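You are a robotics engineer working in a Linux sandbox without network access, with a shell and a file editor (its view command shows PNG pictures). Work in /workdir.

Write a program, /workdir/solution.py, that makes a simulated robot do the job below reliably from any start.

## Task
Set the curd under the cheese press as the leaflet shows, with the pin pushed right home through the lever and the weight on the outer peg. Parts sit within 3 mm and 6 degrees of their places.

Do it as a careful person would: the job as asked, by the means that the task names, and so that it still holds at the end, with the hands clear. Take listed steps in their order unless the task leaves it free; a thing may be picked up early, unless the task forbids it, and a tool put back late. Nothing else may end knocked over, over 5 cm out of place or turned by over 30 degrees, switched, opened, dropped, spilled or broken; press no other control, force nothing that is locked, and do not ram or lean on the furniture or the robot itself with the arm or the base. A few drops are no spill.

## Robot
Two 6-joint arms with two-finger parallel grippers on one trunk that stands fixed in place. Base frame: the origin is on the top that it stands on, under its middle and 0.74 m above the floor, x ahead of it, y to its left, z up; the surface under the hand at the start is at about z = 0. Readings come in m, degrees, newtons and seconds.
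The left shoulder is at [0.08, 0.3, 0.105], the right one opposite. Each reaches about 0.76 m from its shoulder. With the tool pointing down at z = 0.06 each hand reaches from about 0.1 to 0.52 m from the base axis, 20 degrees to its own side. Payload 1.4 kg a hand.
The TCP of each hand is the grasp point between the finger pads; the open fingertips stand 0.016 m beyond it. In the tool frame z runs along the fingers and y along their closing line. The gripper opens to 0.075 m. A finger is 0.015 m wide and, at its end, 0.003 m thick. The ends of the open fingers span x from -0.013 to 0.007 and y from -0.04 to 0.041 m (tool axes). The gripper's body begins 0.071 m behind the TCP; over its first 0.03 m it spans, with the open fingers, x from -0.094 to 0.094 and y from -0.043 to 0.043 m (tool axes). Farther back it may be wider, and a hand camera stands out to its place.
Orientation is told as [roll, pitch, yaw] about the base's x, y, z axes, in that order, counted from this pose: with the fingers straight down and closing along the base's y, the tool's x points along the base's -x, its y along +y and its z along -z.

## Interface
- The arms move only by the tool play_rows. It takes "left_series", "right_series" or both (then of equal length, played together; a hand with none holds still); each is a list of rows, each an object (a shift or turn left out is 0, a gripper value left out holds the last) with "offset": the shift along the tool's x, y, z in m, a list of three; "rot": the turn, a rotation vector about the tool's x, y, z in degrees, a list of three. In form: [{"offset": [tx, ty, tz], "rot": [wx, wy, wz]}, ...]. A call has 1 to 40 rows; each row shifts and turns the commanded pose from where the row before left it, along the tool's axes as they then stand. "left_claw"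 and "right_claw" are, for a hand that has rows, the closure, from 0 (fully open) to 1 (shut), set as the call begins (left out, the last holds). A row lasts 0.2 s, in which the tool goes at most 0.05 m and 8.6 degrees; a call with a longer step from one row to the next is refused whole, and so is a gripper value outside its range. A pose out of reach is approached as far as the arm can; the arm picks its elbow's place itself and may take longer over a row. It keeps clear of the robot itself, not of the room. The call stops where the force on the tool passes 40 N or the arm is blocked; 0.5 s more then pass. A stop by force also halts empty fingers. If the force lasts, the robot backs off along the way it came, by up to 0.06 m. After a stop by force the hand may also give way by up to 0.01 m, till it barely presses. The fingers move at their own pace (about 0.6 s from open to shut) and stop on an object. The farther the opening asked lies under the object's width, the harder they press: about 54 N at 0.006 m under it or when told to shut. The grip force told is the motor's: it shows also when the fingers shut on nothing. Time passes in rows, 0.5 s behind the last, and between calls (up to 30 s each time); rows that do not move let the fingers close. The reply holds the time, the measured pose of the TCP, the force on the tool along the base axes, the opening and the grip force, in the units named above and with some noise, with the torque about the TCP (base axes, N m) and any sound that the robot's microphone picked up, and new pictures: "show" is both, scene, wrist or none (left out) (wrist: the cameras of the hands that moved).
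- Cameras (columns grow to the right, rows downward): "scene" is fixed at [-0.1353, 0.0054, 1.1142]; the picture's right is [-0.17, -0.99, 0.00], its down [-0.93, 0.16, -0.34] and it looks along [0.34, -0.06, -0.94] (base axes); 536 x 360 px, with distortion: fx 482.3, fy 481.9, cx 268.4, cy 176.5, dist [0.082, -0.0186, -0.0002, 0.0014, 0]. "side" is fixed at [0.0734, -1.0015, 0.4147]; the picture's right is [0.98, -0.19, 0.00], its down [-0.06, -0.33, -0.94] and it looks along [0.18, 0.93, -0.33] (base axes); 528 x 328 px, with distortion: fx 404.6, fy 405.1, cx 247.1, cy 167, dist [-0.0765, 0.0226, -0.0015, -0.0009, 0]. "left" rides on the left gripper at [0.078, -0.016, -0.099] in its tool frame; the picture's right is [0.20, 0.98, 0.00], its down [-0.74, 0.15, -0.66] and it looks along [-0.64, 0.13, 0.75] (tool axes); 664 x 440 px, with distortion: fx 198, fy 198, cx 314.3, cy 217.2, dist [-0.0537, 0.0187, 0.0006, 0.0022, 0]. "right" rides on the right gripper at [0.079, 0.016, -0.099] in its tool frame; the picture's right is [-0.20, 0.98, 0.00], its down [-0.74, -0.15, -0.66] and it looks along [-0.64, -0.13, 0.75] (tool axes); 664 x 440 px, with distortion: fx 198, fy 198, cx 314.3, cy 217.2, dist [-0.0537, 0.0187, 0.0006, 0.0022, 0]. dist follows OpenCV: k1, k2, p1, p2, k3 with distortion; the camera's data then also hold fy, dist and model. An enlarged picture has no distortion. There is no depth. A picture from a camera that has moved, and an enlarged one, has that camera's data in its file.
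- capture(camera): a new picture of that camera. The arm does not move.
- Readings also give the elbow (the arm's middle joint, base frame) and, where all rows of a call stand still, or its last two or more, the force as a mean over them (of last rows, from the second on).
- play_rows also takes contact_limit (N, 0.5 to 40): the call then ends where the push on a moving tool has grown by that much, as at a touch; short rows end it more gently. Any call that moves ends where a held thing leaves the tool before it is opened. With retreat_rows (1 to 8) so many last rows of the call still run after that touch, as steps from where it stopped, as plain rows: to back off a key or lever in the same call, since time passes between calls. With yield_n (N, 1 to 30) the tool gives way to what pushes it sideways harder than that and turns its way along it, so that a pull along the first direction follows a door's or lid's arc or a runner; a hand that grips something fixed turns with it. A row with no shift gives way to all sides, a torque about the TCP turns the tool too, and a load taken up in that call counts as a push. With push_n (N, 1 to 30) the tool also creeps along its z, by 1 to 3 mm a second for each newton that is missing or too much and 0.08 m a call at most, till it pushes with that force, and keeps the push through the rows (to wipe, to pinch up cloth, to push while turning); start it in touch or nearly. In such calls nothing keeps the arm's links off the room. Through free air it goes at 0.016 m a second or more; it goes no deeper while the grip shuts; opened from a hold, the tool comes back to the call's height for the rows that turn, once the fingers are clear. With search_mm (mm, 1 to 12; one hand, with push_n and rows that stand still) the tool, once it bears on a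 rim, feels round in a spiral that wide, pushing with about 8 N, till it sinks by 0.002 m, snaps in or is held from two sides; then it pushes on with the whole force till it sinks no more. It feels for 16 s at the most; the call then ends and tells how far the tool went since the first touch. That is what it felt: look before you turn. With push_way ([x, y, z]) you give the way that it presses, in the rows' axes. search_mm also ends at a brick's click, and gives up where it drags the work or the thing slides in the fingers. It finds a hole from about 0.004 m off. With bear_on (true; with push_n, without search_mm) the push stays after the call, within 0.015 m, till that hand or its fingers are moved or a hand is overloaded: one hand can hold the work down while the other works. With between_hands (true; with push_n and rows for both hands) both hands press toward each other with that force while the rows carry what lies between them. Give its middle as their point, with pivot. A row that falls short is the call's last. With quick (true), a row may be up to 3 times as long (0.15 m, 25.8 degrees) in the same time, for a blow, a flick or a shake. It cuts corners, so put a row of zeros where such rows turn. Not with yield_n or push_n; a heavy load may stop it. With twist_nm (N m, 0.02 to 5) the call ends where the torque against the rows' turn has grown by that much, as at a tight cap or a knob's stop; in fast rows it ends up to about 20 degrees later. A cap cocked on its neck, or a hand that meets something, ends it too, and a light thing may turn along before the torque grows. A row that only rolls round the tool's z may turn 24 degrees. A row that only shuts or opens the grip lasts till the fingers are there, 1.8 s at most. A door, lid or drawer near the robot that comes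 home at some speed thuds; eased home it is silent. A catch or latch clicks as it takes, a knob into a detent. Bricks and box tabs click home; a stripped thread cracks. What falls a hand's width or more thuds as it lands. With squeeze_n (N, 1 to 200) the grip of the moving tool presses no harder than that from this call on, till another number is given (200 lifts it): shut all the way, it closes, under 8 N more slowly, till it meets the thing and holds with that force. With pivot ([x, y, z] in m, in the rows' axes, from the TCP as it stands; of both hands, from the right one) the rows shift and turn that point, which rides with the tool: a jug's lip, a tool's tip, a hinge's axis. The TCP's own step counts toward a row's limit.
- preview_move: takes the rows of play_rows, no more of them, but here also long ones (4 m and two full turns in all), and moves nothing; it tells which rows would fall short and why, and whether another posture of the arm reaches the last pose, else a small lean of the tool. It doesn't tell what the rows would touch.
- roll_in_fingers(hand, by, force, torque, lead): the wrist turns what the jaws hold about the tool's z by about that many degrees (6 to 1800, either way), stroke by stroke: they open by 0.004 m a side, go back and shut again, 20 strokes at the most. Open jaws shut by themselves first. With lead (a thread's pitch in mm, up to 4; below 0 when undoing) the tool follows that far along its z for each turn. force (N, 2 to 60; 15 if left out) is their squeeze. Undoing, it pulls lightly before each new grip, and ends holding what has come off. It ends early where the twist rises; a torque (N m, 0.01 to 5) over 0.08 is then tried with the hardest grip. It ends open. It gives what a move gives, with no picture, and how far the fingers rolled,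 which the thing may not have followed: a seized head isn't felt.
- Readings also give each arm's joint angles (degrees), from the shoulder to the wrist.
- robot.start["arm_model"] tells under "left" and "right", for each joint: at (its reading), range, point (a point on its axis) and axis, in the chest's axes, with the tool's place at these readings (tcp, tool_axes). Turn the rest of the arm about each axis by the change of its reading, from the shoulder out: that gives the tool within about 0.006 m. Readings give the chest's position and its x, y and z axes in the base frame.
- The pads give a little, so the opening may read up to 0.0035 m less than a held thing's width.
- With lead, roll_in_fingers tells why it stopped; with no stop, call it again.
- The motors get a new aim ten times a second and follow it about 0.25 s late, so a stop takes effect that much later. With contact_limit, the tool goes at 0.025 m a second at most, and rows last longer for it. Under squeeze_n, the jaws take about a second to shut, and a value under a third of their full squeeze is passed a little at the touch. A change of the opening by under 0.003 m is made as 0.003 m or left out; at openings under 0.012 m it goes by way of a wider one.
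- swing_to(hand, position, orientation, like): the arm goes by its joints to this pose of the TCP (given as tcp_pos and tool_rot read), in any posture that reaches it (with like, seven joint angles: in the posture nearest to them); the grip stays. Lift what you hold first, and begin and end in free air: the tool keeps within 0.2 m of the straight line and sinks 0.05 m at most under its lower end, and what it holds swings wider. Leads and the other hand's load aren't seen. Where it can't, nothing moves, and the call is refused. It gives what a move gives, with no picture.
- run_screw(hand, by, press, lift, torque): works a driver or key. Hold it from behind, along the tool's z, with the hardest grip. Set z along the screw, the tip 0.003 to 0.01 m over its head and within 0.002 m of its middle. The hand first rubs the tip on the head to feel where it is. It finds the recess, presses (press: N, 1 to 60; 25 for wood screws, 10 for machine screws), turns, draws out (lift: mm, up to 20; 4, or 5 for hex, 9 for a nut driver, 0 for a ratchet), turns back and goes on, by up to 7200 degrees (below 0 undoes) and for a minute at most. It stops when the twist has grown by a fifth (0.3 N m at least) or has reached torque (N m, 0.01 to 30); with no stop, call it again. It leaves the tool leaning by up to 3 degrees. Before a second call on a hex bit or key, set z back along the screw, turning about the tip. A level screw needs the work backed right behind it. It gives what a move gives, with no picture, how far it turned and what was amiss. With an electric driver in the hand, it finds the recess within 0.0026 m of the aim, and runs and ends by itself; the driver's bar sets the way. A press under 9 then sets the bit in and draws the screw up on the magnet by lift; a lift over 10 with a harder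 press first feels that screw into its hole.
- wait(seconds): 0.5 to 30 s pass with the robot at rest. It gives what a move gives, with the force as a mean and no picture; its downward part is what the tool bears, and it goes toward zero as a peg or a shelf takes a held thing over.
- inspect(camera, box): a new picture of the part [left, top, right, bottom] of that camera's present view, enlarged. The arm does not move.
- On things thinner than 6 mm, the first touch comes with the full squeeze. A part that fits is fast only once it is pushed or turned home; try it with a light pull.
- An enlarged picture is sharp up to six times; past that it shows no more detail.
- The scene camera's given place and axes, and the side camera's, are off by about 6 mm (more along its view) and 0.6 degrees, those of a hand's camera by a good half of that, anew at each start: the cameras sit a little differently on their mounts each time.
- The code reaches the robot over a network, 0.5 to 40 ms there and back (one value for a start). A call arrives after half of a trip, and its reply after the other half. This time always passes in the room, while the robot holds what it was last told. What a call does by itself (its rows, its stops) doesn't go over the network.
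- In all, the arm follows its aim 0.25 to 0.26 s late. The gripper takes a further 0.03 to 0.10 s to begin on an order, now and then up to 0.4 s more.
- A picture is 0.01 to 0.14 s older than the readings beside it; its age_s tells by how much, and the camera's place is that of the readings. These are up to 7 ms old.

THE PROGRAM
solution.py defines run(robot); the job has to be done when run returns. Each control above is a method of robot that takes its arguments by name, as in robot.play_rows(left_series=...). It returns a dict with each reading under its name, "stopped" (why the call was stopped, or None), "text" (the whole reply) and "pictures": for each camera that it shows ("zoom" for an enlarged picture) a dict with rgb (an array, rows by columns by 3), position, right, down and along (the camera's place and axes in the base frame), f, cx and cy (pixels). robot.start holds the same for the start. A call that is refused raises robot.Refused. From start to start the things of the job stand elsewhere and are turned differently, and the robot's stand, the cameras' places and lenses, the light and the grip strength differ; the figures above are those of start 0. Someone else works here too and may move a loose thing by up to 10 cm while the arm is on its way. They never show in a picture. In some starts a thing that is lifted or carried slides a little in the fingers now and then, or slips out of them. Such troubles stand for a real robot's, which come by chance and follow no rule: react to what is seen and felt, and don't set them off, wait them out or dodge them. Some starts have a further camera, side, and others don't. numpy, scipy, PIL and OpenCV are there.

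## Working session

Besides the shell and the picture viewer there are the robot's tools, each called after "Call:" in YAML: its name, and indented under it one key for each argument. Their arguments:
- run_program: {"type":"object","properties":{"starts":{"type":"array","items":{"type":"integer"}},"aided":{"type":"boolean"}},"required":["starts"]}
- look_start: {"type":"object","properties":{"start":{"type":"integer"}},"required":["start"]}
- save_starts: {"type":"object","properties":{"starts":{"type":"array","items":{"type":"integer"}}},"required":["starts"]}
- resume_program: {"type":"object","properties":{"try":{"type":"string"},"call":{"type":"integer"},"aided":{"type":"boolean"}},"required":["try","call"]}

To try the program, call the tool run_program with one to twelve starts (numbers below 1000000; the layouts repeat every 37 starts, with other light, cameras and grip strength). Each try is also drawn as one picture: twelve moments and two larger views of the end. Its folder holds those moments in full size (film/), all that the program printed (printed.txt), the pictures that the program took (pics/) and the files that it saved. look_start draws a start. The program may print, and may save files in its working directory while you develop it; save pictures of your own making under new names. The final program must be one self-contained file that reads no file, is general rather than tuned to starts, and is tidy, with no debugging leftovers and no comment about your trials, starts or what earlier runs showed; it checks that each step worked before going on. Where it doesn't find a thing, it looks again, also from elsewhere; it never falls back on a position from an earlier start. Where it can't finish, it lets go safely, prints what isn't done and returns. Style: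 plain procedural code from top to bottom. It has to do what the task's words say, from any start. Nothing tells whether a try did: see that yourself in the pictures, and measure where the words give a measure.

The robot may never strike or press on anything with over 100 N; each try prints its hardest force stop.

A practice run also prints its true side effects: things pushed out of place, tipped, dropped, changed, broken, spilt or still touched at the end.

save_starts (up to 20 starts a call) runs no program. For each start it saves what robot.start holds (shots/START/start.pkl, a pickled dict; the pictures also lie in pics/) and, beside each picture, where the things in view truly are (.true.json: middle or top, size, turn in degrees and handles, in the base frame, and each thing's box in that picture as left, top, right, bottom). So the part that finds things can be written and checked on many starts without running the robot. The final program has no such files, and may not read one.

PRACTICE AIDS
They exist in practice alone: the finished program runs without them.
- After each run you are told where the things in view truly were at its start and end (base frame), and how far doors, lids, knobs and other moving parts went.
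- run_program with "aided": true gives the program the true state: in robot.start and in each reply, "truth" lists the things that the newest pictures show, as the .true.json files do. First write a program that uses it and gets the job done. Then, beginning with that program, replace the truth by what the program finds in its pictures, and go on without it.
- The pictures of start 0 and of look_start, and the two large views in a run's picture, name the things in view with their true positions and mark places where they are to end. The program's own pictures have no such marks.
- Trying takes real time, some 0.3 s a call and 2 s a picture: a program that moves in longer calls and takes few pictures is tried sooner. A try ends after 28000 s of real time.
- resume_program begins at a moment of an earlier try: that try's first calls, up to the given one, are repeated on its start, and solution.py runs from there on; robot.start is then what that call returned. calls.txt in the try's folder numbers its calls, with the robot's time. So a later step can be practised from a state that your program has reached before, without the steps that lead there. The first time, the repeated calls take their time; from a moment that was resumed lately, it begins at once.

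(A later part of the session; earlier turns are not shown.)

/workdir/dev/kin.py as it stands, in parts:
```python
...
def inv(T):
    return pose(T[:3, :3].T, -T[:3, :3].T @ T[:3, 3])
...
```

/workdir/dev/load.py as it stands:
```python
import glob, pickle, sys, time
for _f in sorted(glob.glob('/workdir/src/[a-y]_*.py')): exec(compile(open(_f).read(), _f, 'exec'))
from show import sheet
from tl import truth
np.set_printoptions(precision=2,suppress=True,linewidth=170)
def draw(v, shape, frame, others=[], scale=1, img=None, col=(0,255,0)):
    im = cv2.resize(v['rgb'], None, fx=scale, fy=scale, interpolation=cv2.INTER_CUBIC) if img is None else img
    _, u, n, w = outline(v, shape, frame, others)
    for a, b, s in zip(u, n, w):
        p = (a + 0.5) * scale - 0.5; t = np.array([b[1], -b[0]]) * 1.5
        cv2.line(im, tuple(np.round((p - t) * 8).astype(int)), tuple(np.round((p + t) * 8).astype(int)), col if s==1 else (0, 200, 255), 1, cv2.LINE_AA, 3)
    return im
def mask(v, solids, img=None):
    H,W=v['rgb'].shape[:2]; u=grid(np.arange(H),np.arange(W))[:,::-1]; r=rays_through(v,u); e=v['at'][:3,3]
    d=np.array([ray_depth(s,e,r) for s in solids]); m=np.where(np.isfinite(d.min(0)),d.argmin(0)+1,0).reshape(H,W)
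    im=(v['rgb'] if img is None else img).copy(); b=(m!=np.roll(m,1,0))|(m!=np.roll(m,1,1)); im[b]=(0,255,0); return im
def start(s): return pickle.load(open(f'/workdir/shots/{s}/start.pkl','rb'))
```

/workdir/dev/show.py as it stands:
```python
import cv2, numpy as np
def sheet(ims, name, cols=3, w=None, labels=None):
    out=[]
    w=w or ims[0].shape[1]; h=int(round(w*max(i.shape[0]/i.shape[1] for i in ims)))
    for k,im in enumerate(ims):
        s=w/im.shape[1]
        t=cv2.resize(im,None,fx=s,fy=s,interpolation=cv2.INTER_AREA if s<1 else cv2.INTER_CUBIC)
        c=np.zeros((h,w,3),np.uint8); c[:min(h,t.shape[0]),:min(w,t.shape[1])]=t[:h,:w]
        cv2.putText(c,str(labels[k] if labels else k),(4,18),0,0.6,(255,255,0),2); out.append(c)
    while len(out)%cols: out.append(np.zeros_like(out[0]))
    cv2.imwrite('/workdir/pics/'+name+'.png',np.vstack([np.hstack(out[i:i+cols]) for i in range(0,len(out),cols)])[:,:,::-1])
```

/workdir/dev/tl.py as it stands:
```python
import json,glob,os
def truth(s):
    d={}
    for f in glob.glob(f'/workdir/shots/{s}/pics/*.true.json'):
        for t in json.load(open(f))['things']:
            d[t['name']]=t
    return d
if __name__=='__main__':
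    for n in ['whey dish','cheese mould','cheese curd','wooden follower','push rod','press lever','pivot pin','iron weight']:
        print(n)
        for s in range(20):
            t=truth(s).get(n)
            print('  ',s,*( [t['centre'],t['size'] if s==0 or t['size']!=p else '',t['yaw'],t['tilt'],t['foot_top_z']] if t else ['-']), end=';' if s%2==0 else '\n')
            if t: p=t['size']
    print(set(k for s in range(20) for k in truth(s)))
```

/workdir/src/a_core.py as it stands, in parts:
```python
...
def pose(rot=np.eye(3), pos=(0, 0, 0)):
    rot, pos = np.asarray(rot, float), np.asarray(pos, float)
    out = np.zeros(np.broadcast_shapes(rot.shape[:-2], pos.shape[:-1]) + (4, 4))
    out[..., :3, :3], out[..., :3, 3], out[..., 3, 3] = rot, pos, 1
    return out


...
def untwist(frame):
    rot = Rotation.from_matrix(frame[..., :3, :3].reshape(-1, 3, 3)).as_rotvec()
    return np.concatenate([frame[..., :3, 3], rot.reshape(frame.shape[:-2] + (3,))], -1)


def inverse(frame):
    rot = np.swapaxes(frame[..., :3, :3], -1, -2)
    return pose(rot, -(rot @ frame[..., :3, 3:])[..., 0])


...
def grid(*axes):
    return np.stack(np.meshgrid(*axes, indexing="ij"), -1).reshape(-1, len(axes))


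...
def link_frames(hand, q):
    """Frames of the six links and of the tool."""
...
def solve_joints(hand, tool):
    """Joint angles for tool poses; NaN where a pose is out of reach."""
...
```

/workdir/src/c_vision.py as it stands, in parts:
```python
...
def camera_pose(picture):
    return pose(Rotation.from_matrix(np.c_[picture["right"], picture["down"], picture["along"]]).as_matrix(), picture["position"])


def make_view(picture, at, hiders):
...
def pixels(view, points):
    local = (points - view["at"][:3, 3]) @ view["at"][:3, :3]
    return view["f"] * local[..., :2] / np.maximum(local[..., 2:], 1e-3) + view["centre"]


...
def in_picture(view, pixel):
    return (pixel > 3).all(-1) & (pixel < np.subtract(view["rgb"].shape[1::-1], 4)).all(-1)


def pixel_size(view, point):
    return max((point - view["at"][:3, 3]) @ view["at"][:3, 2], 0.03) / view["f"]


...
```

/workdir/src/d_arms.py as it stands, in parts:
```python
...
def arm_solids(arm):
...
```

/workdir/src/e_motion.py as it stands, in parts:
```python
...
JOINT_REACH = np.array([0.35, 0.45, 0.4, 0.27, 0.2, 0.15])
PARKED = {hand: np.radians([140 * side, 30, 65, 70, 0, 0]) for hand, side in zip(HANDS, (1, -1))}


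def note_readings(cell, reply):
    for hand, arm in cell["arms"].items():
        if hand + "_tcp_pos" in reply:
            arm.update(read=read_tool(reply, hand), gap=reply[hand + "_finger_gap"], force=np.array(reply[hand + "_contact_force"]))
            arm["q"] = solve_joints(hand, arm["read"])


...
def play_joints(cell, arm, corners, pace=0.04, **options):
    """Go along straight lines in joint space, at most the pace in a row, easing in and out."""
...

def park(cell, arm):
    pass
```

```bash
cd /workdir; python - <<'E'
s=open('src/e_motion.py').read()
s=s.replace('''PARKED = {hand: np.radians([140 * side, 30, 65, 70, 0, 0]) for hand, side in zip(HANDS, (1, -1))}
''','''READY = np.radians([0, -20, 90, 60, 0, 0])
PARKED = np.radians([0, -65, 50, 60, 0, 0])
''')
s=s.replace('''            arm["q"] = solve_joints(hand, arm["read"])
''','''            joints = np.radians(reply[hand + "_joint angles"])[[0, 1, 3, 4, 5, 6]] - (0, 0, 0, 0, np.pi / 2, 0)
            arm["q"] = joints * JOINT_SIGNS[hand]
''')
s=s.replace('''READY =''','''JOINT_SIGNS = {hand: np.array([sign, 1, 1, 1, sign, sign]) for hand, sign in zip(HANDS, (-1, 1))}
READY =''')
s=s.replace('''def park(cell, arm):
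    pass
''','''def swing(cell, arm, q):
    """Let the arm go by its joints: rows cannot take the wrist across the base axis."""
    tool = link_frames(arm["hand"], q)[-1] @ DOWN
    like = np.insert(np.degrees(q * JOINT_SIGNS[arm["hand"]]) + (0, 0, 0, 0, 90, 0), 2, 0)
    note_readings(cell, cell["robot"].swing_to(hand=arm["hand"], position=tool[:3, 3].tolist(), like=like.tolist(),
                                               orientation=Rotation.from_matrix(tool[:3, :3]).as_euler("xyz", degrees=True).tolist()))
''')
open('src/e_motion.py','w').write(s)
E
cat > dev/build.sh <<'E'
#!/bin/bash
# build.sh [extra dev file ...]
cd /workdir; cat src/[a-y]_*.py "$@" > solution.py
E
chmod +x dev/build.sh
cat > dev/x1.py <<'E'
import pickle
def run(robot):
    cell=dict(robot=robot,things={},arms={h:dict(hand=h,errors=USUAL_ERRORS.copy(),load=0,held=None) for h in HANDS})
    note_readings(cell,robot.start)
    for h,arm in cell['arms'].items():
        play_joints(cell,arm,[np.r_[arm['q'][0],READY[1:]],READY])
        a=np.degrees(arm['q']).round(1)
        swing(cell,arm,PARKED)
        print(h,a,np.degrees(arm['q']).round(1))
    pic=robot.capture(camera='scene')['pictures']['scene']
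    v=make_view(pic,camera_pose(pic),[])
    table=np.pad(grid(np.arange(0,0.71,0.02),np.arange(-0.68,0.69,0.02)),((0,0),(0,1)))
    u=pixels(v,table); u=u[in_picture(v,u)]
    size=np.array(pic['rgb'].shape[1::-1]); tile=size*1.1*MM/pixel_size(v,np.array([0.3,0,0]))
    low,high=u.min(0),u.max(0); n=np.ceil((high-low)/tile/0.95).astype(int)
    tiles=[]
    for c in grid(*[np.linspace(low[k],high[k]-tile[k],n[k]) for k in (0,1)]):
        if ((u>c)&(u<c+tile)).all(1).sum()>3:
            box=np.r_[c-4,c+tile+4].clip(0,np.tile(size,2)).round().astype(int).tolist()
            tiles.append(robot.inspect(camera='scene',box=box)['pictures']['zoom'])
    print(len(tiles))
    pickle.dump(dict(pic=pic,tiles=tiles,q={h:a['q'] for h,a in cell['arms'].items()}),open('survey.pkl','wb'))
    for h,arm in cell['arms'].items():
        swing(cell,arm,READY)
        print(h,np.degrees(arm['q']).round(1))
E
dev/build.sh dev/x1.py
```

```text
(no output)
```

Call:
run_program:
  starts: [18]

```text
start 18: the program crashed; ended at 2 s after 2 calls; force stops 0; side effects: none; picture: runs/008_start18/film.png
truly, at the start (base frame, m): whey dish middle [0.156, 0.049, 0.011], turned 0.0 degrees; cheese mould middle [0.463, -0.184, 0.035], turned -173.0 degrees; cheese curd middle [0.37, 0.122, 0.024], turned 100.0 degrees; wooden follower middle [0.157, -0.231, 0.018], turned -138.0 degrees; push rod middle [0.163, -0.471, 0.022], turned -127.0 degrees; press lever middle [0.514, -0.506, 0.021], turned -84.0 degrees; pivot pin middle [0.293, -0.412, 0.01], turned 34.0 degrees; iron weight middle [0.357, -0.55, 0.023], turned 91.0 degrees; rod rest middle [0.255, -0.515, 0.01], turned -90.0 degrees; curd slate middle [0.275, 0.145, 0.004], turned -90.0 degrees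; pin rest middle [0.317, -0.382, 0.014], turned -95.0 degrees; lever rest middle [0.445, -0.5, 0.007], turned -90.0 degrees
truly, at the end (base frame, m): whey dish middle [0.156, 0.049, 0.011], turned 0.0 degrees; cheese mould middle [0.463, -0.184, 0.035], turned -173.0 degrees; cheese curd middle [0.37, 0.122, 0.024], turned 100.0 degrees; wooden follower middle [0.157, -0.231, 0.018], turned -138.0 degrees; push rod middle [0.163, -0.471, 0.022], turned -127.0 degrees; press lever middle [0.514, -0.506, 0.021], turned -84.0 degrees; pivot pin middle [0.293, -0.412, 0.01], turned 34.0 degrees; iron weight middle [0.357, -0.55, 0.023], turned 91.0 degrees; rod rest middle [0.255, -0.515, 0.01], turned -90.0 degrees; pin rest middle [0.317, -0.382, 0.014], turned -95.0 degrees; lever rest middle [0.445, -0.5, 0.007], turned -90.0 degrees; curd slate middle [0.275, 0.145, 0.004], turned -90.0 degrees
Traceback (most recent call last):
  File "solution.py", line 722, in run
    swing(cell,arm,PARKED)
    ~~~~~^^^^^^^^^^^^^^^^^
  File "solution.py", line 711, in swing
    note_readings(cell, cell["robot"].swing_to(hand=arm["hand"], position=tool[:3, 3].tolist(), like=like.tolist(),
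                        ~~~~~~~~~~~~~~~~~~~~~~^^^^^^^^^^^^^^^^^^^^^^^^^^^^^^^^^^^^^^^^^^^^^^^^^^^^^^^^^^^^^^^^^^^^^
Refused: it found no way there; nothing moved
```

```bash
cd /workdir; cat > dev/x2.py <<'E'
def run(robot):
    cell=dict(robot=robot,things={},arms={h:dict(hand=h,errors=USUAL_ERRORS.copy(),load=0,held=None) for h in HANDS})
    note_readings(cell,robot.start)
    print(robot.start['arm_model']['left'])
    for h,arm in cell['arms'].items():
        play_joints(cell,arm,[np.r_[arm['q'][0],READY[1:]],READY])
        print(h,np.degrees(arm['q']).round(1))
    arm=cell['arms']['left']
    for q in ([0,-65,50,60],[0,-65,70,80],[0,-50,70,70],[0,-40,60,60],[0,-30,60,60],[0,-50,70,70],[0,-65,50,60],[0,-20,90,60],[0,-40,60,60],[0,-20,90,60]):
        try: swing(cell,arm,np.radians(q+[0,0])); print(q,np.degrees(arm['q']).round(1),arm['read'][:3,3])
        except robot.Refused as e: print(q,e)
    arm=cell['arms']['right']
    for q in (PARKED,READY,PARKED,READY):
        print(play_joints(cell,arm,[q]),np.degrees(arm['q']).round(1),arm['read'][:3,3])
E
dev/build.sh dev/x2.py
```

```text
(no output)
```

Call:
run_program:
  starts: [18]

```text
start 18: the program ran to its end; ended at 29 s after 16 calls; force stops 0; side effects: none; picture: runs/009_start18/film.png
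truly, at the start (base frame, m): whey dish middle [0.156, 0.049, 0.011], turned 0.0 degrees; cheese mould middle [0.463, -0.184, 0.035], turned -173.0 degrees; cheese curd middle [0.37, 0.122, 0.024], turned 100.0 degrees; wooden follower middle [0.157, -0.231, 0.018], turned -138.0 degrees; push rod middle [0.163, -0.471, 0.022], turned -127.0 degrees; press lever middle [0.514, -0.506, 0.021], turned -84.0 degrees; pivot pin middle [0.293, -0.412, 0.01], turned 34.0 degrees; iron weight middle [0.357, -0.55, 0.023], turned 91.0 degrees; rod rest middle [0.255, -0.515, 0.01], turned -90.0 degrees; curd slate middle [0.275, 0.145, 0.004], turned -90.0 degrees; pin rest middle [0.317, -0.382, 0.014], turned -95.0 degrees; lever rest middle [0.445, -0.5, 0.007], turned -90.0 degrees
truly, at the end (base frame, m): whey dish middle [0.156, 0.049, 0.011], turned 0.0 degrees; cheese mould middle [0.463, -0.184, 0.035], turned -173.0 degrees; cheese curd middle [0.37, 0.122, 0.024], turned 100.0 degrees; wooden follower middle [0.157, -0.231, 0.018], turned -138.0 degrees; push rod middle [0.163, -0.471, 0.022], turned -127.0 degrees; press lever middle [0.514, -0.506, 0.021], turned -84.0 degrees; pivot pin middle [0.293, -0.412, 0.01], turned 34.0 degrees; iron weight middle [0.357, -0.55, 0.023], turned 91.0 degrees; pin rest middle [0.317, -0.382, 0.014], turned -95.0 degrees; curd slate middle [0.275, 0.145, 0.004], turned -90.0 degrees; lever rest middle [0.445, -0.5, 0.007], turned -90.0 degrees; rod rest middle [0.255, -0.515, 0.01], turned -90.0 degrees; leaflet middle [0.644, -0.084, 0.133], turned -91.0 degrees
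{'at': [0.27, 24.9, 0.0, 72.59, 82.26, 89.74, 0.47], 'range': [[-148.0, 173.0], [-88.0, 118.0], [0.0, 0.0], [2.0, 175.0], [-88.0, 88.0], [2.0, 178.0], [-118.0, 118.0]], 'point': [[0.06, 0.3, -0.0409], [0.08, 0.2999, 0.0], [0.08, 0.2999, 0.0], [0.1912, 0.2994, 0.2395], [0.4419, 0.2982, 0.2671], [0.4817, 0.298, 0.1932], [0.4424, 0.298, 0.1578]], 'axis': [[0.0, 0.0, -1.0], [0.0047, 1.0, 0.0], [0.0, 0.0, 0.0], [0.0047, 1.0, 0.0], [0.0047, 1.0, 0.0], [1.0, -0.0047, 0.0043], [-0.0043, 0.0046, 1.0]], 'slides': [False, False, False, False, False, False, False], 'tcp': [0.3989, 0.2973, 0.0266], 'tool_axes': [[-1.0, -0.0034, -0.0043], [-0.0034, 1.0, -0.0046], [0.0043, -0.0046, -1.0]]}
left [  0.3 -20.1  90.1  60.2   0.3   0.1]
right [  0.  -20.3  90.2  60.2  -0.1   0. ]
[0, -65, 50, 60] it found no way there; nothing moved
[0, -65, 70, 80] it found no way there; nothing moved
[0, -50, 70, 70] it found no way there; nothing moved
[0, -40, 60, 60] [ -0.2 -40.1  60.5  59.5  -0.2   0.1] [0.1837 0.3001 0.5562]
[0, -30, 60, 60] [ -0.3 -30.1  60.   59.7  -0.3  -0. ] [0.2586 0.3    0.5335]
[0, -50, 70, 70] [  0.4 -49.9  70.1  69.5   0.3  -0. ] [0.1467 0.2998 0.4829]
[0, -65, 50, 60] it found no way there; nothing moved
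[0, -20, 90, 60] [  0.1 -20.4  90.2  59.8   0.1  -0. ] [0.3544 0.2999 0.3062]
[0, -40, 60, 60] [  0.6 -39.8  60.   59.7   0.5  -0. ] [0.1836 0.2999 0.557 ]
[0, -20, 90, 60] [  0.1 -20.   89.8  59.5   0.2  -0.1] [0.3569 0.2996 0.3078]
None [ -0.1 -66.   52.3  58.6   0.   -0.1] [-0.0768 -0.2999  0.5754]
None [  0.4 -20.9  90.5  60.1   0.1   0.1] [ 0.3511 -0.2983  0.3059]
None [ -0.2 -64.7  50.3  59.8  -0.4   0.1] [-0.0754 -0.2983  0.5778]
None [ -0.9 -20.1  89.9  60.   -0.8  -0.4] [ 0.355  -0.3027  0.306 ]
```

```bash
cd /workdir; python - <<'E'
s=open('src/e_motion.py').read()
s=s[:s.index('def swing(')]
s=s.replace('''            joints = np.radians(reply[hand + "_joint angles"])[[0, 1, 3, 4, 5, 6]] - (0, 0, 0, 0, np.pi / 2, 0)
            arm["q"] = joints * JOINT_SIGNS[hand]
''','''            rough = np.radians(np.delete(reply[hand + "_joint angles"], 2) - (0, 0, 0, 0, 90, 0)) * JOINT_SIGNS[hand]
            exact = solve_joints(hand, arm["read"])
            arm["q"] = exact if abs(exact - rough).max() < DEG else rough
''')
open('src/e_motion.py','w').write(s)
s=open('dev/x1.py').read()
s=s.replace("swing(cell,arm,PARKED)","play_joints(cell,arm,[PARKED])").replace("swing(cell,arm,READY)","play_joints(cell,arm,[READY])")
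open('dev/x1.py','w').write(s)
E
dev/build.sh dev/x1.py
```

```text
(no output)
```

Call:
run_program:
  starts: [0,1,2,3,4,5,6,7,8,9]

```text
start 0: the program ran to its end; ended at 17 s after 16 calls; force stops 0; side effects: none; picture: runs/010_start0/film.png
truly, at the start (base frame, m): whey dish middle [0.366, 0.279, 0.011], turned 107.0 degrees; cheese mould middle [0.405, -0.037, 0.035], turned 160.0 degrees; cheese curd middle [0.247, 0.169, 0.031], turned 98.0 degrees; wooden follower middle [0.09, -0.454, 0.018], turned 125.0 degrees; push rod middle [0.137, -0.185, 0.022], turned -126.0 degrees; press lever middle [0.446, -0.326, 0.035], turned -69.0 degrees; pivot pin middle [0.318, -0.195, 0.01], turned -40.0 degrees; iron weight middle [0.284, -0.349, 0.023], turned -163.0 degrees; lever rest middle [0.447, -0.328, 0.007], turned -69.0 degrees; pin rest middle [0.3, -0.275, 0.014], turned -90.0 degrees; rod rest middle [0.205, -0.365, 0.01], turned -90.0 degrees; curd slate middle [0.208, 0.183, 0.004], turned -63.0 degrees; ripening cheese middle [0.6, -0.415, 0.034], turned -90.0 degrees; leaflet middle [0.589, 0.1, 0.133], turned -85.0 degrees; ripening cheese middle [0.6, -0.49, 0.034], turned -90.0 degrees; ripening slats middle [0.6, -0.49, 0.007], turned -90.0 degrees
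truly, at the end (base frame, m): whey dish middle [0.366, 0.279, 0.011], turned 107.0 degrees; cheese mould middle [0.405, -0.037, 0.035], turned 160.0 degrees; cheese curd middle [0.247, 0.169, 0.031], turned 98.0 degrees; wooden follower middle [0.09, -0.454, 0.018], turned 125.0 degrees; push rod middle [0.137, -0.185, 0.022], turned -126.0 degrees; press lever middle [0.446, -0.326, 0.035], turned -69.0 degrees; pivot pin middle [0.318, -0.195, 0.01], turned -40.0 degrees; iron weight middle [0.284, -0.349, 0.023], turned -163.0 degrees; pin rest middle [0.3, -0.275, 0.014], turned -90.0 degrees; lever rest middle [0.447, -0.328, 0.007], turned -69.0 degrees; rod rest middle [0.205, -0.365, 0.01], turned -90.0 degrees; curd slate middle [0.208, 0.183, 0.004], turned -63.0 degrees; leaflet middle [0.589, 0.1, 0.133], turned -85.0 degrees; ripening cheese middle [0.6, -0.415, 0.034], turned -90.0 degrees; ripening cheese middle [0.6, -0.49, 0.034], turned -90.0 degrees; ripening slats middle [0.6, -0.49, 0.007], turned -90.0 degrees
left [ -0.  -19.9  89.9  60.5   0.   -0.1] [  0.1 -66.4  52.3  58.8  -0.   -0. ]
right [ -0.2 -19.9  89.9  60.5  -0.2   0.1] [  9.8 -40.8  73.5  59.3   9.4   0.2]
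9
left [ -0.3 -20.   90.2  59.4  -0.2   0.2]
right [ -0.2 -20.2  89.7  59.8   0.3   0.2]

start 1: the program ran to its end; ended at 20 s after 16 calls; force stops 0; side effects: none; picture: runs/010_start1/film.png
truly, at the start (base frame, m): whey dish middle [0.131, 0.133, 0.011], turned 6.0 degrees; cheese mould middle [0.154, -0.115, 0.035], turned -61.0 degrees; cheese curd middle [0.209, 0.368, 0.029], turned -110.0 degrees; wooden follower middle [0.158, -0.308, 0.018], turned 152.0 degrees; push rod middle [0.172, -0.003, 0.022], turned 17.0 degrees; press lever middle [0.461, -0.301, 0.035], turned -83.0 degrees; pivot pin middle [0.327, -0.314, 0.01], turned -24.0 degrees; iron weight middle [0.359, -0.448, 0.023], turned 143.0 degrees; lever rest middle [0.461, -0.304, 0.007], turned -83.0 degrees; pin rest middle [0.35, -0.225, 0.014], turned -90.0 degrees; rod rest middle [0.255, -0.315, 0.01], turned -90.0 degrees; curd slate middle [0.262, 0.363, 0.004], turned -90.0 degrees; ripening cheese middle [0.65, -0.365, 0.034], turned -90.0 degrees; ripening cheese middle [0.65, -0.44, 0.034], turned -90.0 degrees; ripening slats middle [0.65, -0.44, 0.007], turned -90.0 degrees; leaflet middle [0.612, 0.062, 0.133], turned -87.0 degrees
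truly, at the end (base frame, m): whey dish middle [0.131, 0.133, 0.011], turned 6.0 degrees; cheese mould middle [0.154, -0.115, 0.035], turned -61.0 degrees; cheese curd middle [0.209, 0.368, 0.029], turned -110.0 degrees; wooden follower middle [0.158, -0.308, 0.018], turned 152.0 degrees; push rod middle [0.172, -0.003, 0.022], turned 17.0 degrees; press lever middle [0.461, -0.301, 0.035], turned -83.0 degrees; pivot pin middle [0.327, -0.314, 0.01], turned -24.0 degrees; iron weight middle [0.359, -0.448, 0.023], turned 143.0 degrees; pin rest middle [0.35, -0.225, 0.014], turned -90.0 degrees; rod rest middle [0.255, -0.315, 0.01], turned -90.0 degrees; lever rest middle [0.461, -0.304, 0.007], turned -83.0 degrees; curd slate middle [0.262, 0.363, 0.004], turned -90.0 degrees; ripening cheese middle [0.65, -0.365, 0.034], turned -90.0 degrees; leaflet middle [0.612, 0.062, 0.133], turned -87.0 degrees; ripening cheese middle [0.65, -0.44, 0.034], turned -90.0 degrees; ripening slats middle [0.65, -0.44, 0.007], turned -90.0 degrees
left [ -0.  -19.9  89.9  60.4   0.4  -0.1] [  0.8 -66.   51.6  59.5   0.7  -0.1]
right [ -0.1 -19.7  89.9  60.4  -0.4   0.2] [ -0.2 -66.1  51.8  59.2  -0.8  -0.1]
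9
left [ -0.  -19.6  88.9  59.9  -0.   -0.3]
right [ -0.6 -20.3  90.2  59.8  -0.2  -0. ]

start 2: the program ran to its end; ended at 16 s after 15 calls; force stops 0; side effects: none; picture: runs/010_start2/film.png
truly, at the start (base frame, m): whey dish middle [0.396, 0.253, 0.011], turned 70.0 degrees; cheese mould middle [0.346, 0.131, 0.035], turned 158.0 degrees; cheese curd middle [0.092, 0.104, 0.024], turned -61.0 degrees; wooden follower middle [0.152, -0.141, 0.018], turned 131.0 degrees; push rod middle [0.155, -0.489, 0.022], turned -29.0 degrees; press lever middle [0.556, -0.384, 0.026], turned 1.0 degrees; pivot pin middle [0.299, -0.32, 0.01], turned 1.0 degrees; iron weight middle [0.337, -0.528, 0.023], turned -130.0 degrees; pin rest middle [0.35, -0.325, 0.014], turned -90.0 degrees; curd slate middle [0.275, 0.245, 0.004], turned -90.0 degrees; lever rest middle [0.479, -0.417, 0.007], turned -84.0 degrees; rod rest middle [0.255, -0.415, 0.01], turned -90.0 degrees; leaflet middle [0.575, -0.065, 0.133], turned -101.0 degrees; ripening cheese middle [0.65, -0.465, 0.034], turned -90.0 degrees; ripening cheese middle [0.65, -0.54, 0.034], turned -90.0 degrees; ripening slats middle [0.65, -0.54, 0.007], turned -90.0 degrees
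truly, at the end (base frame, m): whey dish middle [0.396, 0.253, 0.011], turned 70.0 degrees; cheese mould middle [0.346, 0.131, 0.035], turned 158.0 degrees; cheese curd middle [0.092, 0.104, 0.024], turned -61.0 degrees; wooden follower middle [0.152, -0.141, 0.018], turned 131.0 degrees; push rod middle [0.155, -0.489, 0.022], turned -29.0 degrees; press lever middle [0.556, -0.384, 0.026], turned 1.0 degrees; pivot pin middle [0.299, -0.32, 0.01], turned 1.0 degrees; iron weight middle [0.337, -0.528, 0.023], turned -130.0 degrees; curd slate middle [0.275, 0.245, 0.004], turned -90.0 degrees
left [ -0.4 -19.8  89.9  60.5  -0.2  -0.3] [ 20.5 -40.6  73.2  59.7  19.9   0.4]
right [ -0.6 -20.4  90.4  60.3  -0.3  -0.1] [  0.6 -65.6  51.6  58.9  -0.1  -0.3]
8
left [ -0.4 -20.4  90.4  59.7  -0.5  -0.2]
right [-10.4 -41.6  73.5  58.9 -10.7  -0.1]

start 3: the program ran to its end; ended at 20 s after 13 calls; force stops 0; side effects: none; picture: runs/010_start3/film.png
truly, at the start (base frame, m): whey dish middle [0.412, 0.277, 0.011], turned -5.0 degrees; cheese mould middle [0.465, 0.023, 0.035], turned -73.0 degrees; cheese curd middle [0.132, 0.15, 0.024], turned -3.0 degrees; wooden follower middle [0.168, 0.011, 0.018], turned 17.0 degrees; push rod middle [0.133, -0.08, 0.022], turned 125.0 degrees; press lever middle [0.473, -0.23, 0.033], turned 96.0 degrees; pivot pin middle [0.427, -0.357, 0.015], turned -121.0 degrees; iron weight middle [0.17, -0.244, 0.023], turned -17.0 degrees; lever rest middle [0.454, -0.287, 0.007], turned -84.0 degrees; pin rest middle [0.35, -0.175, 0.014], turned -90.0 degrees; rod rest middle [0.255, -0.265, 0.01], turned -90.0 degrees; curd slate middle [0.275, 0.395, 0.004], turned -90.0 degrees; ripening cheese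 middle [0.65, -0.315, 0.034], turned -90.0 degrees; ripening cheese middle [0.65, -0.39, 0.034], turned -90.0 degrees; leaflet middle [0.64, 0.135, 0.133], turned -86.0 degrees; ripening slats middle [0.65, -0.39, 0.007], turned -90.0 degrees
truly, at the end (base frame, m): whey dish middle [0.412, 0.277, 0.011], turned -5.0 degrees; cheese mould middle [0.465, 0.023, 0.035], turned -73.0 degrees; cheese curd middle [0.132, 0.15, 0.024], turned -3.0 degrees; wooden follower middle [0.168, 0.011, 0.018], turned 17.0 degrees; push rod middle [0.133, -0.08, 0.022], turned 125.0 degrees; press lever middle [0.473, -0.23, 0.033], turned 96.0 degrees; pivot pin middle [0.427, -0.357, 0.015], turned -121.0 degrees; iron weight middle [0.17, -0.244, 0.023], turned -17.0 degrees; lever rest middle [0.454, -0.287, 0.007], turned -84.0 degrees; rod rest middle [0.255, -0.265, 0.01], turned -90.0 degrees; pin rest middle [0.35, -0.175, 0.014], turned -90.0 degrees; curd slate middle [0.275, 0.395, 0.004], turned -90.0 degrees; leaflet middle [0.64, 0.135, 0.133], turned -86.0 degrees; ripening cheese middle [0.65, -0.315, 0.034], turned -90.0 degrees; ripening cheese middle [0.65, -0.39, 0.034], turned -90.0 degrees; ripening slats middle [0.65, -0.39, 0.007], turned -90.0 degrees
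left [ -0.2 -19.8  89.8  60.6  -0.2  -0.2] [ -0.2 -66.8  53.3  58.7  -0.2   0.1]
right [ -0.1 -19.8  89.8  60.5  -0.1   0.1] [  0.  -66.6  52.7  58.7  -0.1   0. ]
6
left [ -0.3 -19.7  88.8  59.9  -0.4  -0.1]
right [ -0.2 -19.8  89.1  60.3  -0.3  -0. ]

start 4: the program ran to its end; ended at 20 s after 15 calls; force stops 0; side effects: none; picture: runs/010_start4/film.png
truly, at the start (base frame, m): whey dish middle [0.434, -0.104, 0.011], turned -94.0 degrees; cheese mould middle [0.384, 0.162, 0.035], turned -169.0 degrees; cheese curd middle [0.303, 0.336, 0.024], turned 34.0 degrees; wooden follower middle [0.333, -0.422, 0.018], turned -57.0 degrees; push rod middle [0.568, -0.278, 0.022], turned 160.0 degrees; press lever middle [0.45, -0.419, 0.035], turned -97.0 degrees; pivot pin middle [0.365, -0.261, 0.01], turned 57.0 degrees; iron weight middle [0.208, -0.301, 0.023], turned 106.0 degrees; pin rest middle [0.35, -0.325, 0.014], turned -90.0 degrees; lever rest middle [0.45, -0.421, 0.007], turned -97.0 degrees; curd slate middle [0.275, 0.245, 0.004], turned -90.0 degrees; rod rest middle [0.255, -0.415, 0.01], turned -90.0 degrees; ripening cheese middle [0.65, -0.465, 0.034], turned -90.0 degrees; ripening cheese middle [0.65, -0.54, 0.034], turned -90.0 degrees; leaflet middle [0.647, 0.026, 0.133], turned -89.0 degrees; ripening slats middle [0.65, -0.54, 0.007], turned -90.0 degrees
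truly, at the end (base frame, m): whey dish middle [0.434, -0.104, 0.011], turned -94.0 degrees; cheese mould middle [0.384, 0.162, 0.035], turned -169.0 degrees; cheese curd middle [0.303, 0.336, 0.024], turned 34.0 degrees; wooden follower middle [0.333, -0.422, 0.018], turned -57.0 degrees; push rod middle [0.568, -0.278, 0.022], turned 160.0 degrees; press lever middle [0.45, -0.419, 0.035], turned -97.0 degrees; pivot pin middle [0.365, -0.261, 0.01], turned 57.0 degrees; iron weight middle [0.208, -0.301, 0.023], turned 106.0 degrees; pin rest middle [0.35, -0.325, 0.014], turned -90.0 degrees; curd slate middle [0.275, 0.245, 0.004], turned -90.0 degrees; rod rest middle [0.255, -0.415, 0.01], turned -90.0 degrees; lever rest middle [0.45, -0.421, 0.007], turned -97.0 degrees; ripening cheese middle [0.65, -0.465, 0.034], turned -90.0 degrees
left [  0.1 -20.   90.   60.3   0.   -0.1] [ -0.6 -65.9  51.4  59.4  -0.1   0.1]
right [ -0.  -19.4  89.1  60.8   0.3   0.1] [  0.7 -66.1  51.3  59.7   0.4   0. ]
8
left [  0.4 -19.9  89.6  59.8   0.4   0.3]
right [  0.1 -20.   89.7  59.6   0.6   0.1]

start 5: the program ran to its end; ended at 20 s after 13 calls; force stops 0; side effects: none; picture: runs/010_start5/film.png
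truly, at the start (base frame, m): whey dish middle [0.402, 0.128, 0.011], turned 104.0 degrees; cheese mould middle [0.186, 0.069, 0.035], turned -93.0 degrees; cheese curd middle [0.133, 0.153, 0.024], turned -67.0 degrees; wooden follower middle [0.135, -0.182, 0.018], turned -136.0 degrees; push rod middle [0.229, -0.497, 0.022], turned 118.0 degrees; press lever middle [0.448, -0.444, 0.035], turned -89.0 degrees; pivot pin middle [0.382, -0.164, 0.008], turned -14.0 degrees; iron weight middle [0.331, -0.412, 0.023], turned -163.0 degrees; pin rest middle [0.35, -0.325, 0.014], turned -90.0 degrees; curd slate middle [0.275, 0.245, 0.004], turned -90.0 degrees; lever rest middle [0.448, -0.446, 0.007], turned -89.0 degrees; rod rest middle [0.255, -0.415, 0.01], turned -90.0 degrees; leaflet middle [0.623, -0.107, 0.133], turned -81.0 degrees; ripening cheese middle [0.65, -0.465, 0.034], turned -90.0 degrees; ripening cheese middle [0.65, -0.54, 0.034], turned -90.0 degrees; ripening slats middle [0.65, -0.54, 0.007], turned -90.0 degrees
truly, at the end (base frame, m): whey dish middle [0.402, 0.128, 0.011], turned 104.0 degrees; cheese mould middle [0.186, 0.069, 0.035], turned -93.0 degrees; cheese curd middle [0.133, 0.153, 0.024], turned -67.0 degrees; wooden follower middle [0.135, -0.182, 0.018], turned -136.0 degrees; push rod middle [0.229, -0.497, 0.022], turned 118.0 degrees; press lever middle [0.448, -0.444, 0.035], turned -89.0 degrees; pivot pin middle [0.382, -0.164, 0.008], turned -14.0 degrees; iron weight middle [0.331, -0.412, 0.023], turned -163.0 degrees; pin rest middle [0.35, -0.325, 0.014], turned -90.0 degrees; curd slate middle [0.275, 0.245, 0.004], turned -90.0 degrees; rod rest middle [0.255, -0.415, 0.01], turned -90.0 degrees;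 lever rest middle [0.448, -0.446, 0.007], turned -89.0 degrees; leaflet middle [0.623, -0.107, 0.133], turned -81.0 degrees; ripening cheese middle [0.65, -0.465, 0.034], turned -90.0 degrees
left [  0.  -20.   90.3  60.3   0.2  -0.2] [ -0.  -66.1  51.8  59.    0.2   0.2]
right [  0.1 -19.6  89.6  60.6   0.    0.1] [  0.2 -66.   51.4  59.5  -0.1  -0.1]
6
left [ -0.3 -20.1  89.6  59.9  -0.2  -0.2]
right [ -0.1 -20.2  89.2  59.7   0.2  -0. ]

start 6: the program ran to its end; ended at 21 s after 19 calls; force stops 0; side effects: none; picture: runs/010_start6/film.png
truly, at the start (base frame, m): whey dish middle [0.449, 0.037, 0.011], turned -89.0 degrees; cheese mould middle [0.13, 0.085, 0.035], turned 124.0 degrees; cheese curd middle [0.357, 0.29, 0.031], turned -113.0 degrees; wooden follower middle [0.128, -0.117, 0.018], turned 20.0 degrees; push rod middle [0.498, -0.229, 0.022], turned 50.0 degrees; press lever middle [0.426, -0.384, 0.035], turned -87.0 degrees; pivot pin middle [0.271, -0.228, 0.01], turned 117.0 degrees; iron weight middle [0.258, -0.461, 0.023], turned -45.0 degrees; curd slate middle [0.377, 0.308, 0.004], turned -119.0 degrees; pin rest middle [0.35, -0.275, 0.014], turned -90.0 degrees; lever rest middle [0.442, -0.398, 0.007], turned -83.0 degrees; rod rest middle [0.255, -0.365, 0.01], turned -90.0 degrees; ripening cheese middle [0.65, -0.415, 0.034], turned -90.0 degrees; ripening cheese middle [0.65, -0.49, 0.034], turned -90.0 degrees; ripening slats middle [0.65, -0.49, 0.007], turned -90.0 degrees; leaflet middle [0.643, 0.052, 0.133], turned -88.0 degrees
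truly, at the end (base frame, m): whey dish middle [0.449, 0.037, 0.011], turned -89.0 degrees; cheese mould middle [0.13, 0.085, 0.035], turned 124.0 degrees; cheese curd middle [0.357, 0.29, 0.031], turned -113.0 degrees; wooden follower middle [0.128, -0.117, 0.018], turned 20.0 degrees; push rod middle [0.498, -0.229, 0.022], turned 50.0 degrees; press lever middle [0.426, -0.384, 0.035], turned -87.0 degrees; pivot pin middle [0.271, -0.228, 0.01], turned 117.0 degrees; iron weight middle [0.258, -0.461, 0.023], turned -45.0 degrees; pin rest middle [0.35, -0.275, 0.014], turned -90.0 degrees; curd slate middle [0.377, 0.308, 0.004], turned -119.0 degrees; rod rest middle [0.255, -0.365, 0.01], turned -90.0 degrees; lever rest middle [0.442, -0.398, 0.007], turned -83.0 degrees; ripening cheese middle [0.65, -0.415, 0.034], turned -90.0 degrees; leaflet middle [0.643, 0.052, 0.133], turned -88.0 degrees; ripening cheese middle [0.65, -0.49, 0.034], turned -90.0 degrees
left [ -0.2 -20.   90.   60.6  -0.1  -0.2] [ -0.2 -66.1  52.1  58.8   0.2   0.1]
right [ -0.  -19.9  89.9  60.4  -0.2   0.1] [ -0.2 -65.7  51.2  59.8   0.   -0.1]
12
left [  0.4 -20.   89.6  60.    0.2   0.1]
right [  0.8 -19.7  88.8  59.9   0.5   0.2]

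start 7: the program ran to its end; ended at 16 s after 18 calls; force stops 0; side effects: none; picture: runs/010_start7/film.png
truly, at the start (base frame, m): whey dish middle [0.317, 0.12, 0.011], turned 165.0 degrees; cheese mould middle [0.147, -0.109, 0.035], turned -109.0 degrees; cheese curd middle [0.283, 0.307, 0.028], turned -4.0 degrees; wooden follower middle [0.262, -0.285, 0.018], turned -95.0 degrees; push rod middle [0.15, -0.243, 0.022], turned -91.0 degrees; press lever middle [0.544, -0.438, 0.021], turned -76.0 degrees; pivot pin middle [0.336, -0.377, 0.01], turned -83.0 degrees; iron weight middle [0.258, -0.499, 0.023], turned 30.0 degrees; pin rest middle [0.35, -0.325, 0.014], turned -90.0 degrees; curd slate middle [0.337, 0.283, 0.004], turned -101.0 degrees; lever rest middle [0.445, -0.4, 0.007], turned -90.0 degrees; rod rest middle [0.255, -0.415, 0.01], turned -90.0 degrees; leaflet middle [0.514, 0.059, 0.133], turned -88.0 degrees; ripening cheese middle [0.65, -0.465, 0.034], turned -90.0 degrees; ripening cheese middle [0.65, -0.54, 0.034], turned -90.0 degrees; ripening slats middle [0.65, -0.54, 0.007], turned -90.0 degrees
truly, at the end (base frame, m): whey dish middle [0.317, 0.12, 0.011], turned 165.0 degrees; cheese mould middle [0.147, -0.109, 0.035], turned -109.0 degrees; cheese curd middle [0.283, 0.307, 0.028], turned -4.0 degrees; wooden follower middle [0.262, -0.285, 0.018], turned -95.0 degrees; push rod middle [0.15, -0.243, 0.022], turned -91.0 degrees; press lever middle [0.544, -0.438, 0.021], turned -76.0 degrees; pivot pin middle [0.336, -0.377, 0.01], turned -83.0 degrees; iron weight middle [0.258, -0.499, 0.023], turned 30.0 degrees; curd slate middle [0.337, 0.283, 0.004], turned -101.0 degrees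; leaflet middle [0.514, 0.059, 0.133], turned -88.0 degrees
left [  0.4 -19.7  90.1  60.1   0.3   0.1] [-19.5 -40.3  72.9  59.6 -18.7  -0.5]
right [  0.1 -19.8  89.7  60.4   0.1   0.3] [  0.2 -65.   49.9  60.2   0.   -0.1]
11
left [  0.9 -20.1  89.2  60.3   0.3   0.1]
right [ 10.3 -40.4  71.5  59.4  10.2   0.1]

start 8: the program ran to its end; ended at 20 s after 13 calls; force stops 0; side effects: none; picture: runs/010_start8/film.png
truly, at the start (base frame, m): whey dish middle [0.425, 0.091, 0.011], turned 168.0 degrees; cheese mould middle [0.361, 0.232, 0.035], turned 133.0 degrees; cheese curd middle [0.252, 0.223, 0.024], turned 126.0 degrees; wooden follower middle [0.314, -0.404, 0.018], turned -28.0 degrees; push rod middle [0.416, -0.127, 0.022], turned -67.0 degrees; press lever middle [0.445, -0.297, 0.035], turned -90.0 degrees; pivot pin middle [0.289, -0.217, 0.01], turned 177.0 degrees; iron weight middle [0.328, -0.315, 0.023], turned -113.0 degrees; lever rest middle [0.445, -0.3, 0.007], turned -90.0 degrees; curd slate middle [0.275, 0.345, 0.004], turned -90.0 degrees; rod rest middle [0.255, -0.315, 0.01], turned -90.0 degrees; pin rest middle [0.247, -0.223, 0.014], turned -99.0 degrees; ripening cheese middle [0.65, -0.365, 0.034], turned -90.0 degrees; ripening cheese middle [0.65, -0.44, 0.034], turned -90.0 degrees; ripening slats middle [0.65, -0.44, 0.007], turned -90.0 degrees; leaflet middle [0.63, 0.08, 0.133], turned -87.0 degrees
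truly, at the end (base frame, m): whey dish middle [0.425, 0.091, 0.011], turned 168.0 degrees; cheese mould middle [0.361, 0.232, 0.035], turned 133.0 degrees; cheese curd middle [0.252, 0.223, 0.024], turned 126.0 degrees; wooden follower middle [0.314, -0.404, 0.018], turned -28.0 degrees; push rod middle [0.416, -0.127, 0.022], turned -67.0 degrees; press lever middle [0.445, -0.297, 0.035], turned -90.0 degrees; pivot pin middle [0.289, -0.217, 0.01], turned 177.0 degrees; iron weight middle [0.328, -0.315, 0.023], turned -113.0 degrees; lever rest middle [0.445, -0.3, 0.007], turned -90.0 degrees; rod rest middle [0.255, -0.315, 0.01], turned -90.0 degrees; curd slate middle [0.275, 0.345, 0.004], turned -90.0 degrees; pin rest middle [0.247, -0.223, 0.014], turned -99.0 degrees; ripening cheese middle [0.65, -0.365, 0.034], turned -90.0 degrees; leaflet middle [0.63, 0.08, 0.133], turned -87.0 degrees; ripening cheese middle [0.65, -0.44, 0.034], turned -90.0 degrees; ripening slats middle [0.65, -0.44, 0.007], turned -90.0 degrees
left [  0.1 -20.1  90.1  60.2   0.   -0.2] [ -0.3 -65.8  51.6  59.3  -0.    0.1]
right [  0.1 -20.   90.   60.4   0.    0. ] [  0.2 -66.   51.9  58.9  -0.1  -0.2]
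6
left [  0.2 -20.   89.7  59.9   0.1   0.1]
right [  0.3 -20.2  89.4  60.    0.3   0.3]

start 9: the program ran to its end; ended at 19 s after 16 calls; force stops 0; side effects: none; picture: runs/010_start9/film.png
truly, at the start (base frame, m): whey dish middle [0.396, 0.17, 0.011], turned 93.0 degrees; cheese mould middle [0.184, 0.279, 0.035], turned -178.0 degrees; cheese curd middle [0.104, 0.079, 0.024], turned -152.0 degrees; wooden follower middle [0.03, -0.167, 0.018], turned -53.0 degrees; push rod middle [0.139, -0.096, 0.022], turned 160.0 degrees; press lever middle [0.442, -0.062, 0.021], turned -87.0 degrees; pivot pin middle [0.332, -0.103, 0.01], turned 147.0 degrees; iron weight middle [0.32, -0.293, 0.023], turned -57.0 degrees; lever rest middle [0.402, -0.179, 0.007], turned -92.0 degrees; pin rest middle [0.3, -0.175, 0.014], turned -90.0 degrees; ripening cheese middle [0.6, -0.315, 0.034], turned -90.0 degrees; rod rest middle [0.205, -0.265, 0.01], turned -90.0 degrees; curd slate middle [0.225, 0.395, 0.004], turned -90.0 degrees; ripening cheese middle [0.6, -0.39, 0.034], turned -90.0 degrees; ripening slats middle [0.6, -0.39, 0.007], turned -90.0 degrees; ripening cheese middle [0.6, -0.465, 0.034], turned -90.0 degrees
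truly, at the end (base frame, m): whey dish middle [0.396, 0.17, 0.011], turned 93.0 degrees; cheese mould middle [0.184, 0.279, 0.035], turned -178.0 degrees; cheese curd middle [0.104, 0.079, 0.024], turned -152.0 degrees; wooden follower middle [0.03, -0.167, 0.018], turned -53.0 degrees; push rod middle [0.139, -0.096, 0.022], turned 160.0 degrees; press lever middle [0.442, -0.062, 0.021], turned -87.0 degrees; pivot pin middle [0.332, -0.103, 0.01], turned 147.0 degrees; iron weight middle [0.32, -0.293, 0.023], turned -57.0 degrees; curd slate middle [0.225, 0.395, 0.004], turned -90.0 degrees; leaflet middle [0.599, 0.08, 0.133], turned -87.0 degrees
left [ -0.2 -20.2  90.5  60.    0.   -0.2] [  0.1 -65.2  50.9  59.1   0.1   0.3]
right [ -0.1 -19.9  90.   60.4   0.1   0.2] [  0.8 -66.4  52.6  58.7   0.2  -0.4]
9
left [ -0.2 -20.4  90.8  59.6   0.    0. ]
right [-14.1 -41.   72.2  59.6 -14.   -0.5]
```

```bash
cd /workdir/dev; python - <<'E'
from load import *
for R,P in (([0,-20,90,60,0,0],[0,-65,50,60,0,0]),([0,-20,90,60,0,0],[0,-65,50,65,0,0]),([0,-20,90,60,0,0],[0,-65,55,70,0,0])):
  for n in (13,14,15,16):
    q=np.radians(np.linspace(R,P,n)); F=link_frames('left',q); r=(F[4][:,0,3]-0.06)*1000
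    st=untwist(inverse(F[-1][:-1])@F[-1][1:]); k=abs(r).argmin()
    print(P,n,r[k-1:k+2].round(),np.linalg.norm(st[:,:3],axis=1).max().round(3),np.degrees(np.linalg.norm(st[:,3:],axis=1).max()).round(1))
E
```

```text
[0, -65, 50, 60, 0, 0] 13 [ 59.  18. -25.] 0.052 7.1
[0, -65, 50, 60, 0, 0] 14 [ 34.  -5. -45.] 0.048 6.5
[0, -65, 50, 60, 0, 0] 15 [ 48.  12. -25.] 0.044 6.1
[0, -65, 50, 60, 0, 0] 16 [ 27.  -7. -42.] 0.041 5.7
[0, -65, 50, 65, 0, 0] 13 [ 59.  18. -24.] 0.049 6.7
[0, -65, 50, 65, 0, 0] 14 [ 34.  -5. -44.] 0.045 6.2
[0, -65, 50, 65, 0, 0] 15 [ 47.  12. -24.] 0.042 5.7
[0, -65, 50, 65, 0, 0] 16 [ 26.  -7. -42.] 0.039 5.3
[0, -65, 55, 70, 0, 0] 13 [ 26. -14. -55.] 0.042 5.8
[0, -65, 55, 70, 0, 0] 14 [ 41.   4. -33.] 0.039 5.4
[0, -65, 55, 70, 0, 0] 15 [ 20. -14. -49.] 0.036 5.0
[0, -65, 55, 70, 0, 0] 16 [ 33.   2. -30.] 0.034 4.7
```

```bash
cd /workdir/dev; python - <<'E'
from load import *
R=[0,-20,90,60,0,0]
for e in range(50,56):
  for p in range(64,74,2):
    q=np.radians(np.linspace(R,[0,-65,e,p,0,0],13)); F=link_frames('left',q); r=(F[4][:,0,3]-0.06)*1000
    st=untwist(inverse(F[-1][:-1])@F[-1][1:]); m=np.linalg.norm(st[:,:3],axis=1).max()
    if abs(r).min()>19 and m<0.046: print(e,p,abs(r).min(),m)
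E
cd /workdir; cat >> src/c_vision.py <<'E'
def plan_view(tiles, at, hiders):
    """Join a camera's enlarged pictures into one that looks straight down at the table, a millimetre a pixel."""
    eye = at[:3, 3]
    plan = pose(np.array([-Y, -X, -Z]).T, eye)
    picture = dict(rgb=np.zeros((900, 1500, 3), np.uint8), f=eye[2] / MM, cx=750 - eye[1] / MM, cy=800 - eye[0] / MM)
    lens = np.array([[picture["f"], 0, picture["cx"]], [0, picture["f"], picture["cy"]], [0, 0, 1]])
    total, weight = np.zeros((900, 1500, 3)), np.full((900, 1500), 1e-6)
    for tile in tiles:
        warp = lens @ plan[:3, :3].T @ at[:3, :3] @ np.linalg.inv([[tile["f"], 0, tile["cx"]], [0, tile["f"], tile["cy"]], [0, 0, 1]])
        inside = cv2.distanceTransform(np.pad(np.ones(np.subtract(tile["rgb"].shape[:2], 4), np.uint8), 2), cv2.DIST_L1, 3)
        share = cv2.warpPerspective(inside, warp, (1500, 900))
        total += share[..., None] * cv2.warpPerspective(tile["rgb"], warp, (1500, 900), flags=cv2.INTER_CUBIC)
        weight += share
    picture["rgb"] = (total / weight[..., None]).round().astype(np.uint8)
    return dict(make_view(picture, plan, hiders), covered=weight > 3)


E
cd dev; cat > surv.py <<'E'
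from load import *
def survey_data(s):
    f=sorted(glob.glob(f'/workdir/runs/*_start{s}/survey.pkl'))[-1]
    d=pickle.load(open(f,'rb'))
    arms={h:dict(hand=h,errors=USUAL_ERRORS.copy(),load=0,held=None,gap=OPEN,q=d['q'][h]) for h in HANDS}
    hid=TRUNK+[x for a in arms.values() for x in arm_solids(a)]
    return d,plan_view(d['tiles'],camera_pose(d['pic']),hid)
E
python - <<'E'
from surv import *
sheet([survey_data(s)[1]['rgb'] for s in (1,7)],'a',cols=1,w=1500,labels=[1,7])
E
```

```text
51 70 19.18826196276087 0.0452451520870047
51 72 19.00908131497858 0.044224031895405545
52 68 20.25137690959074 0.0456031990287462
52 70 20.318970223430057 0.04455511424431179
52 72 20.409062610396752 0.043549397173067536
```

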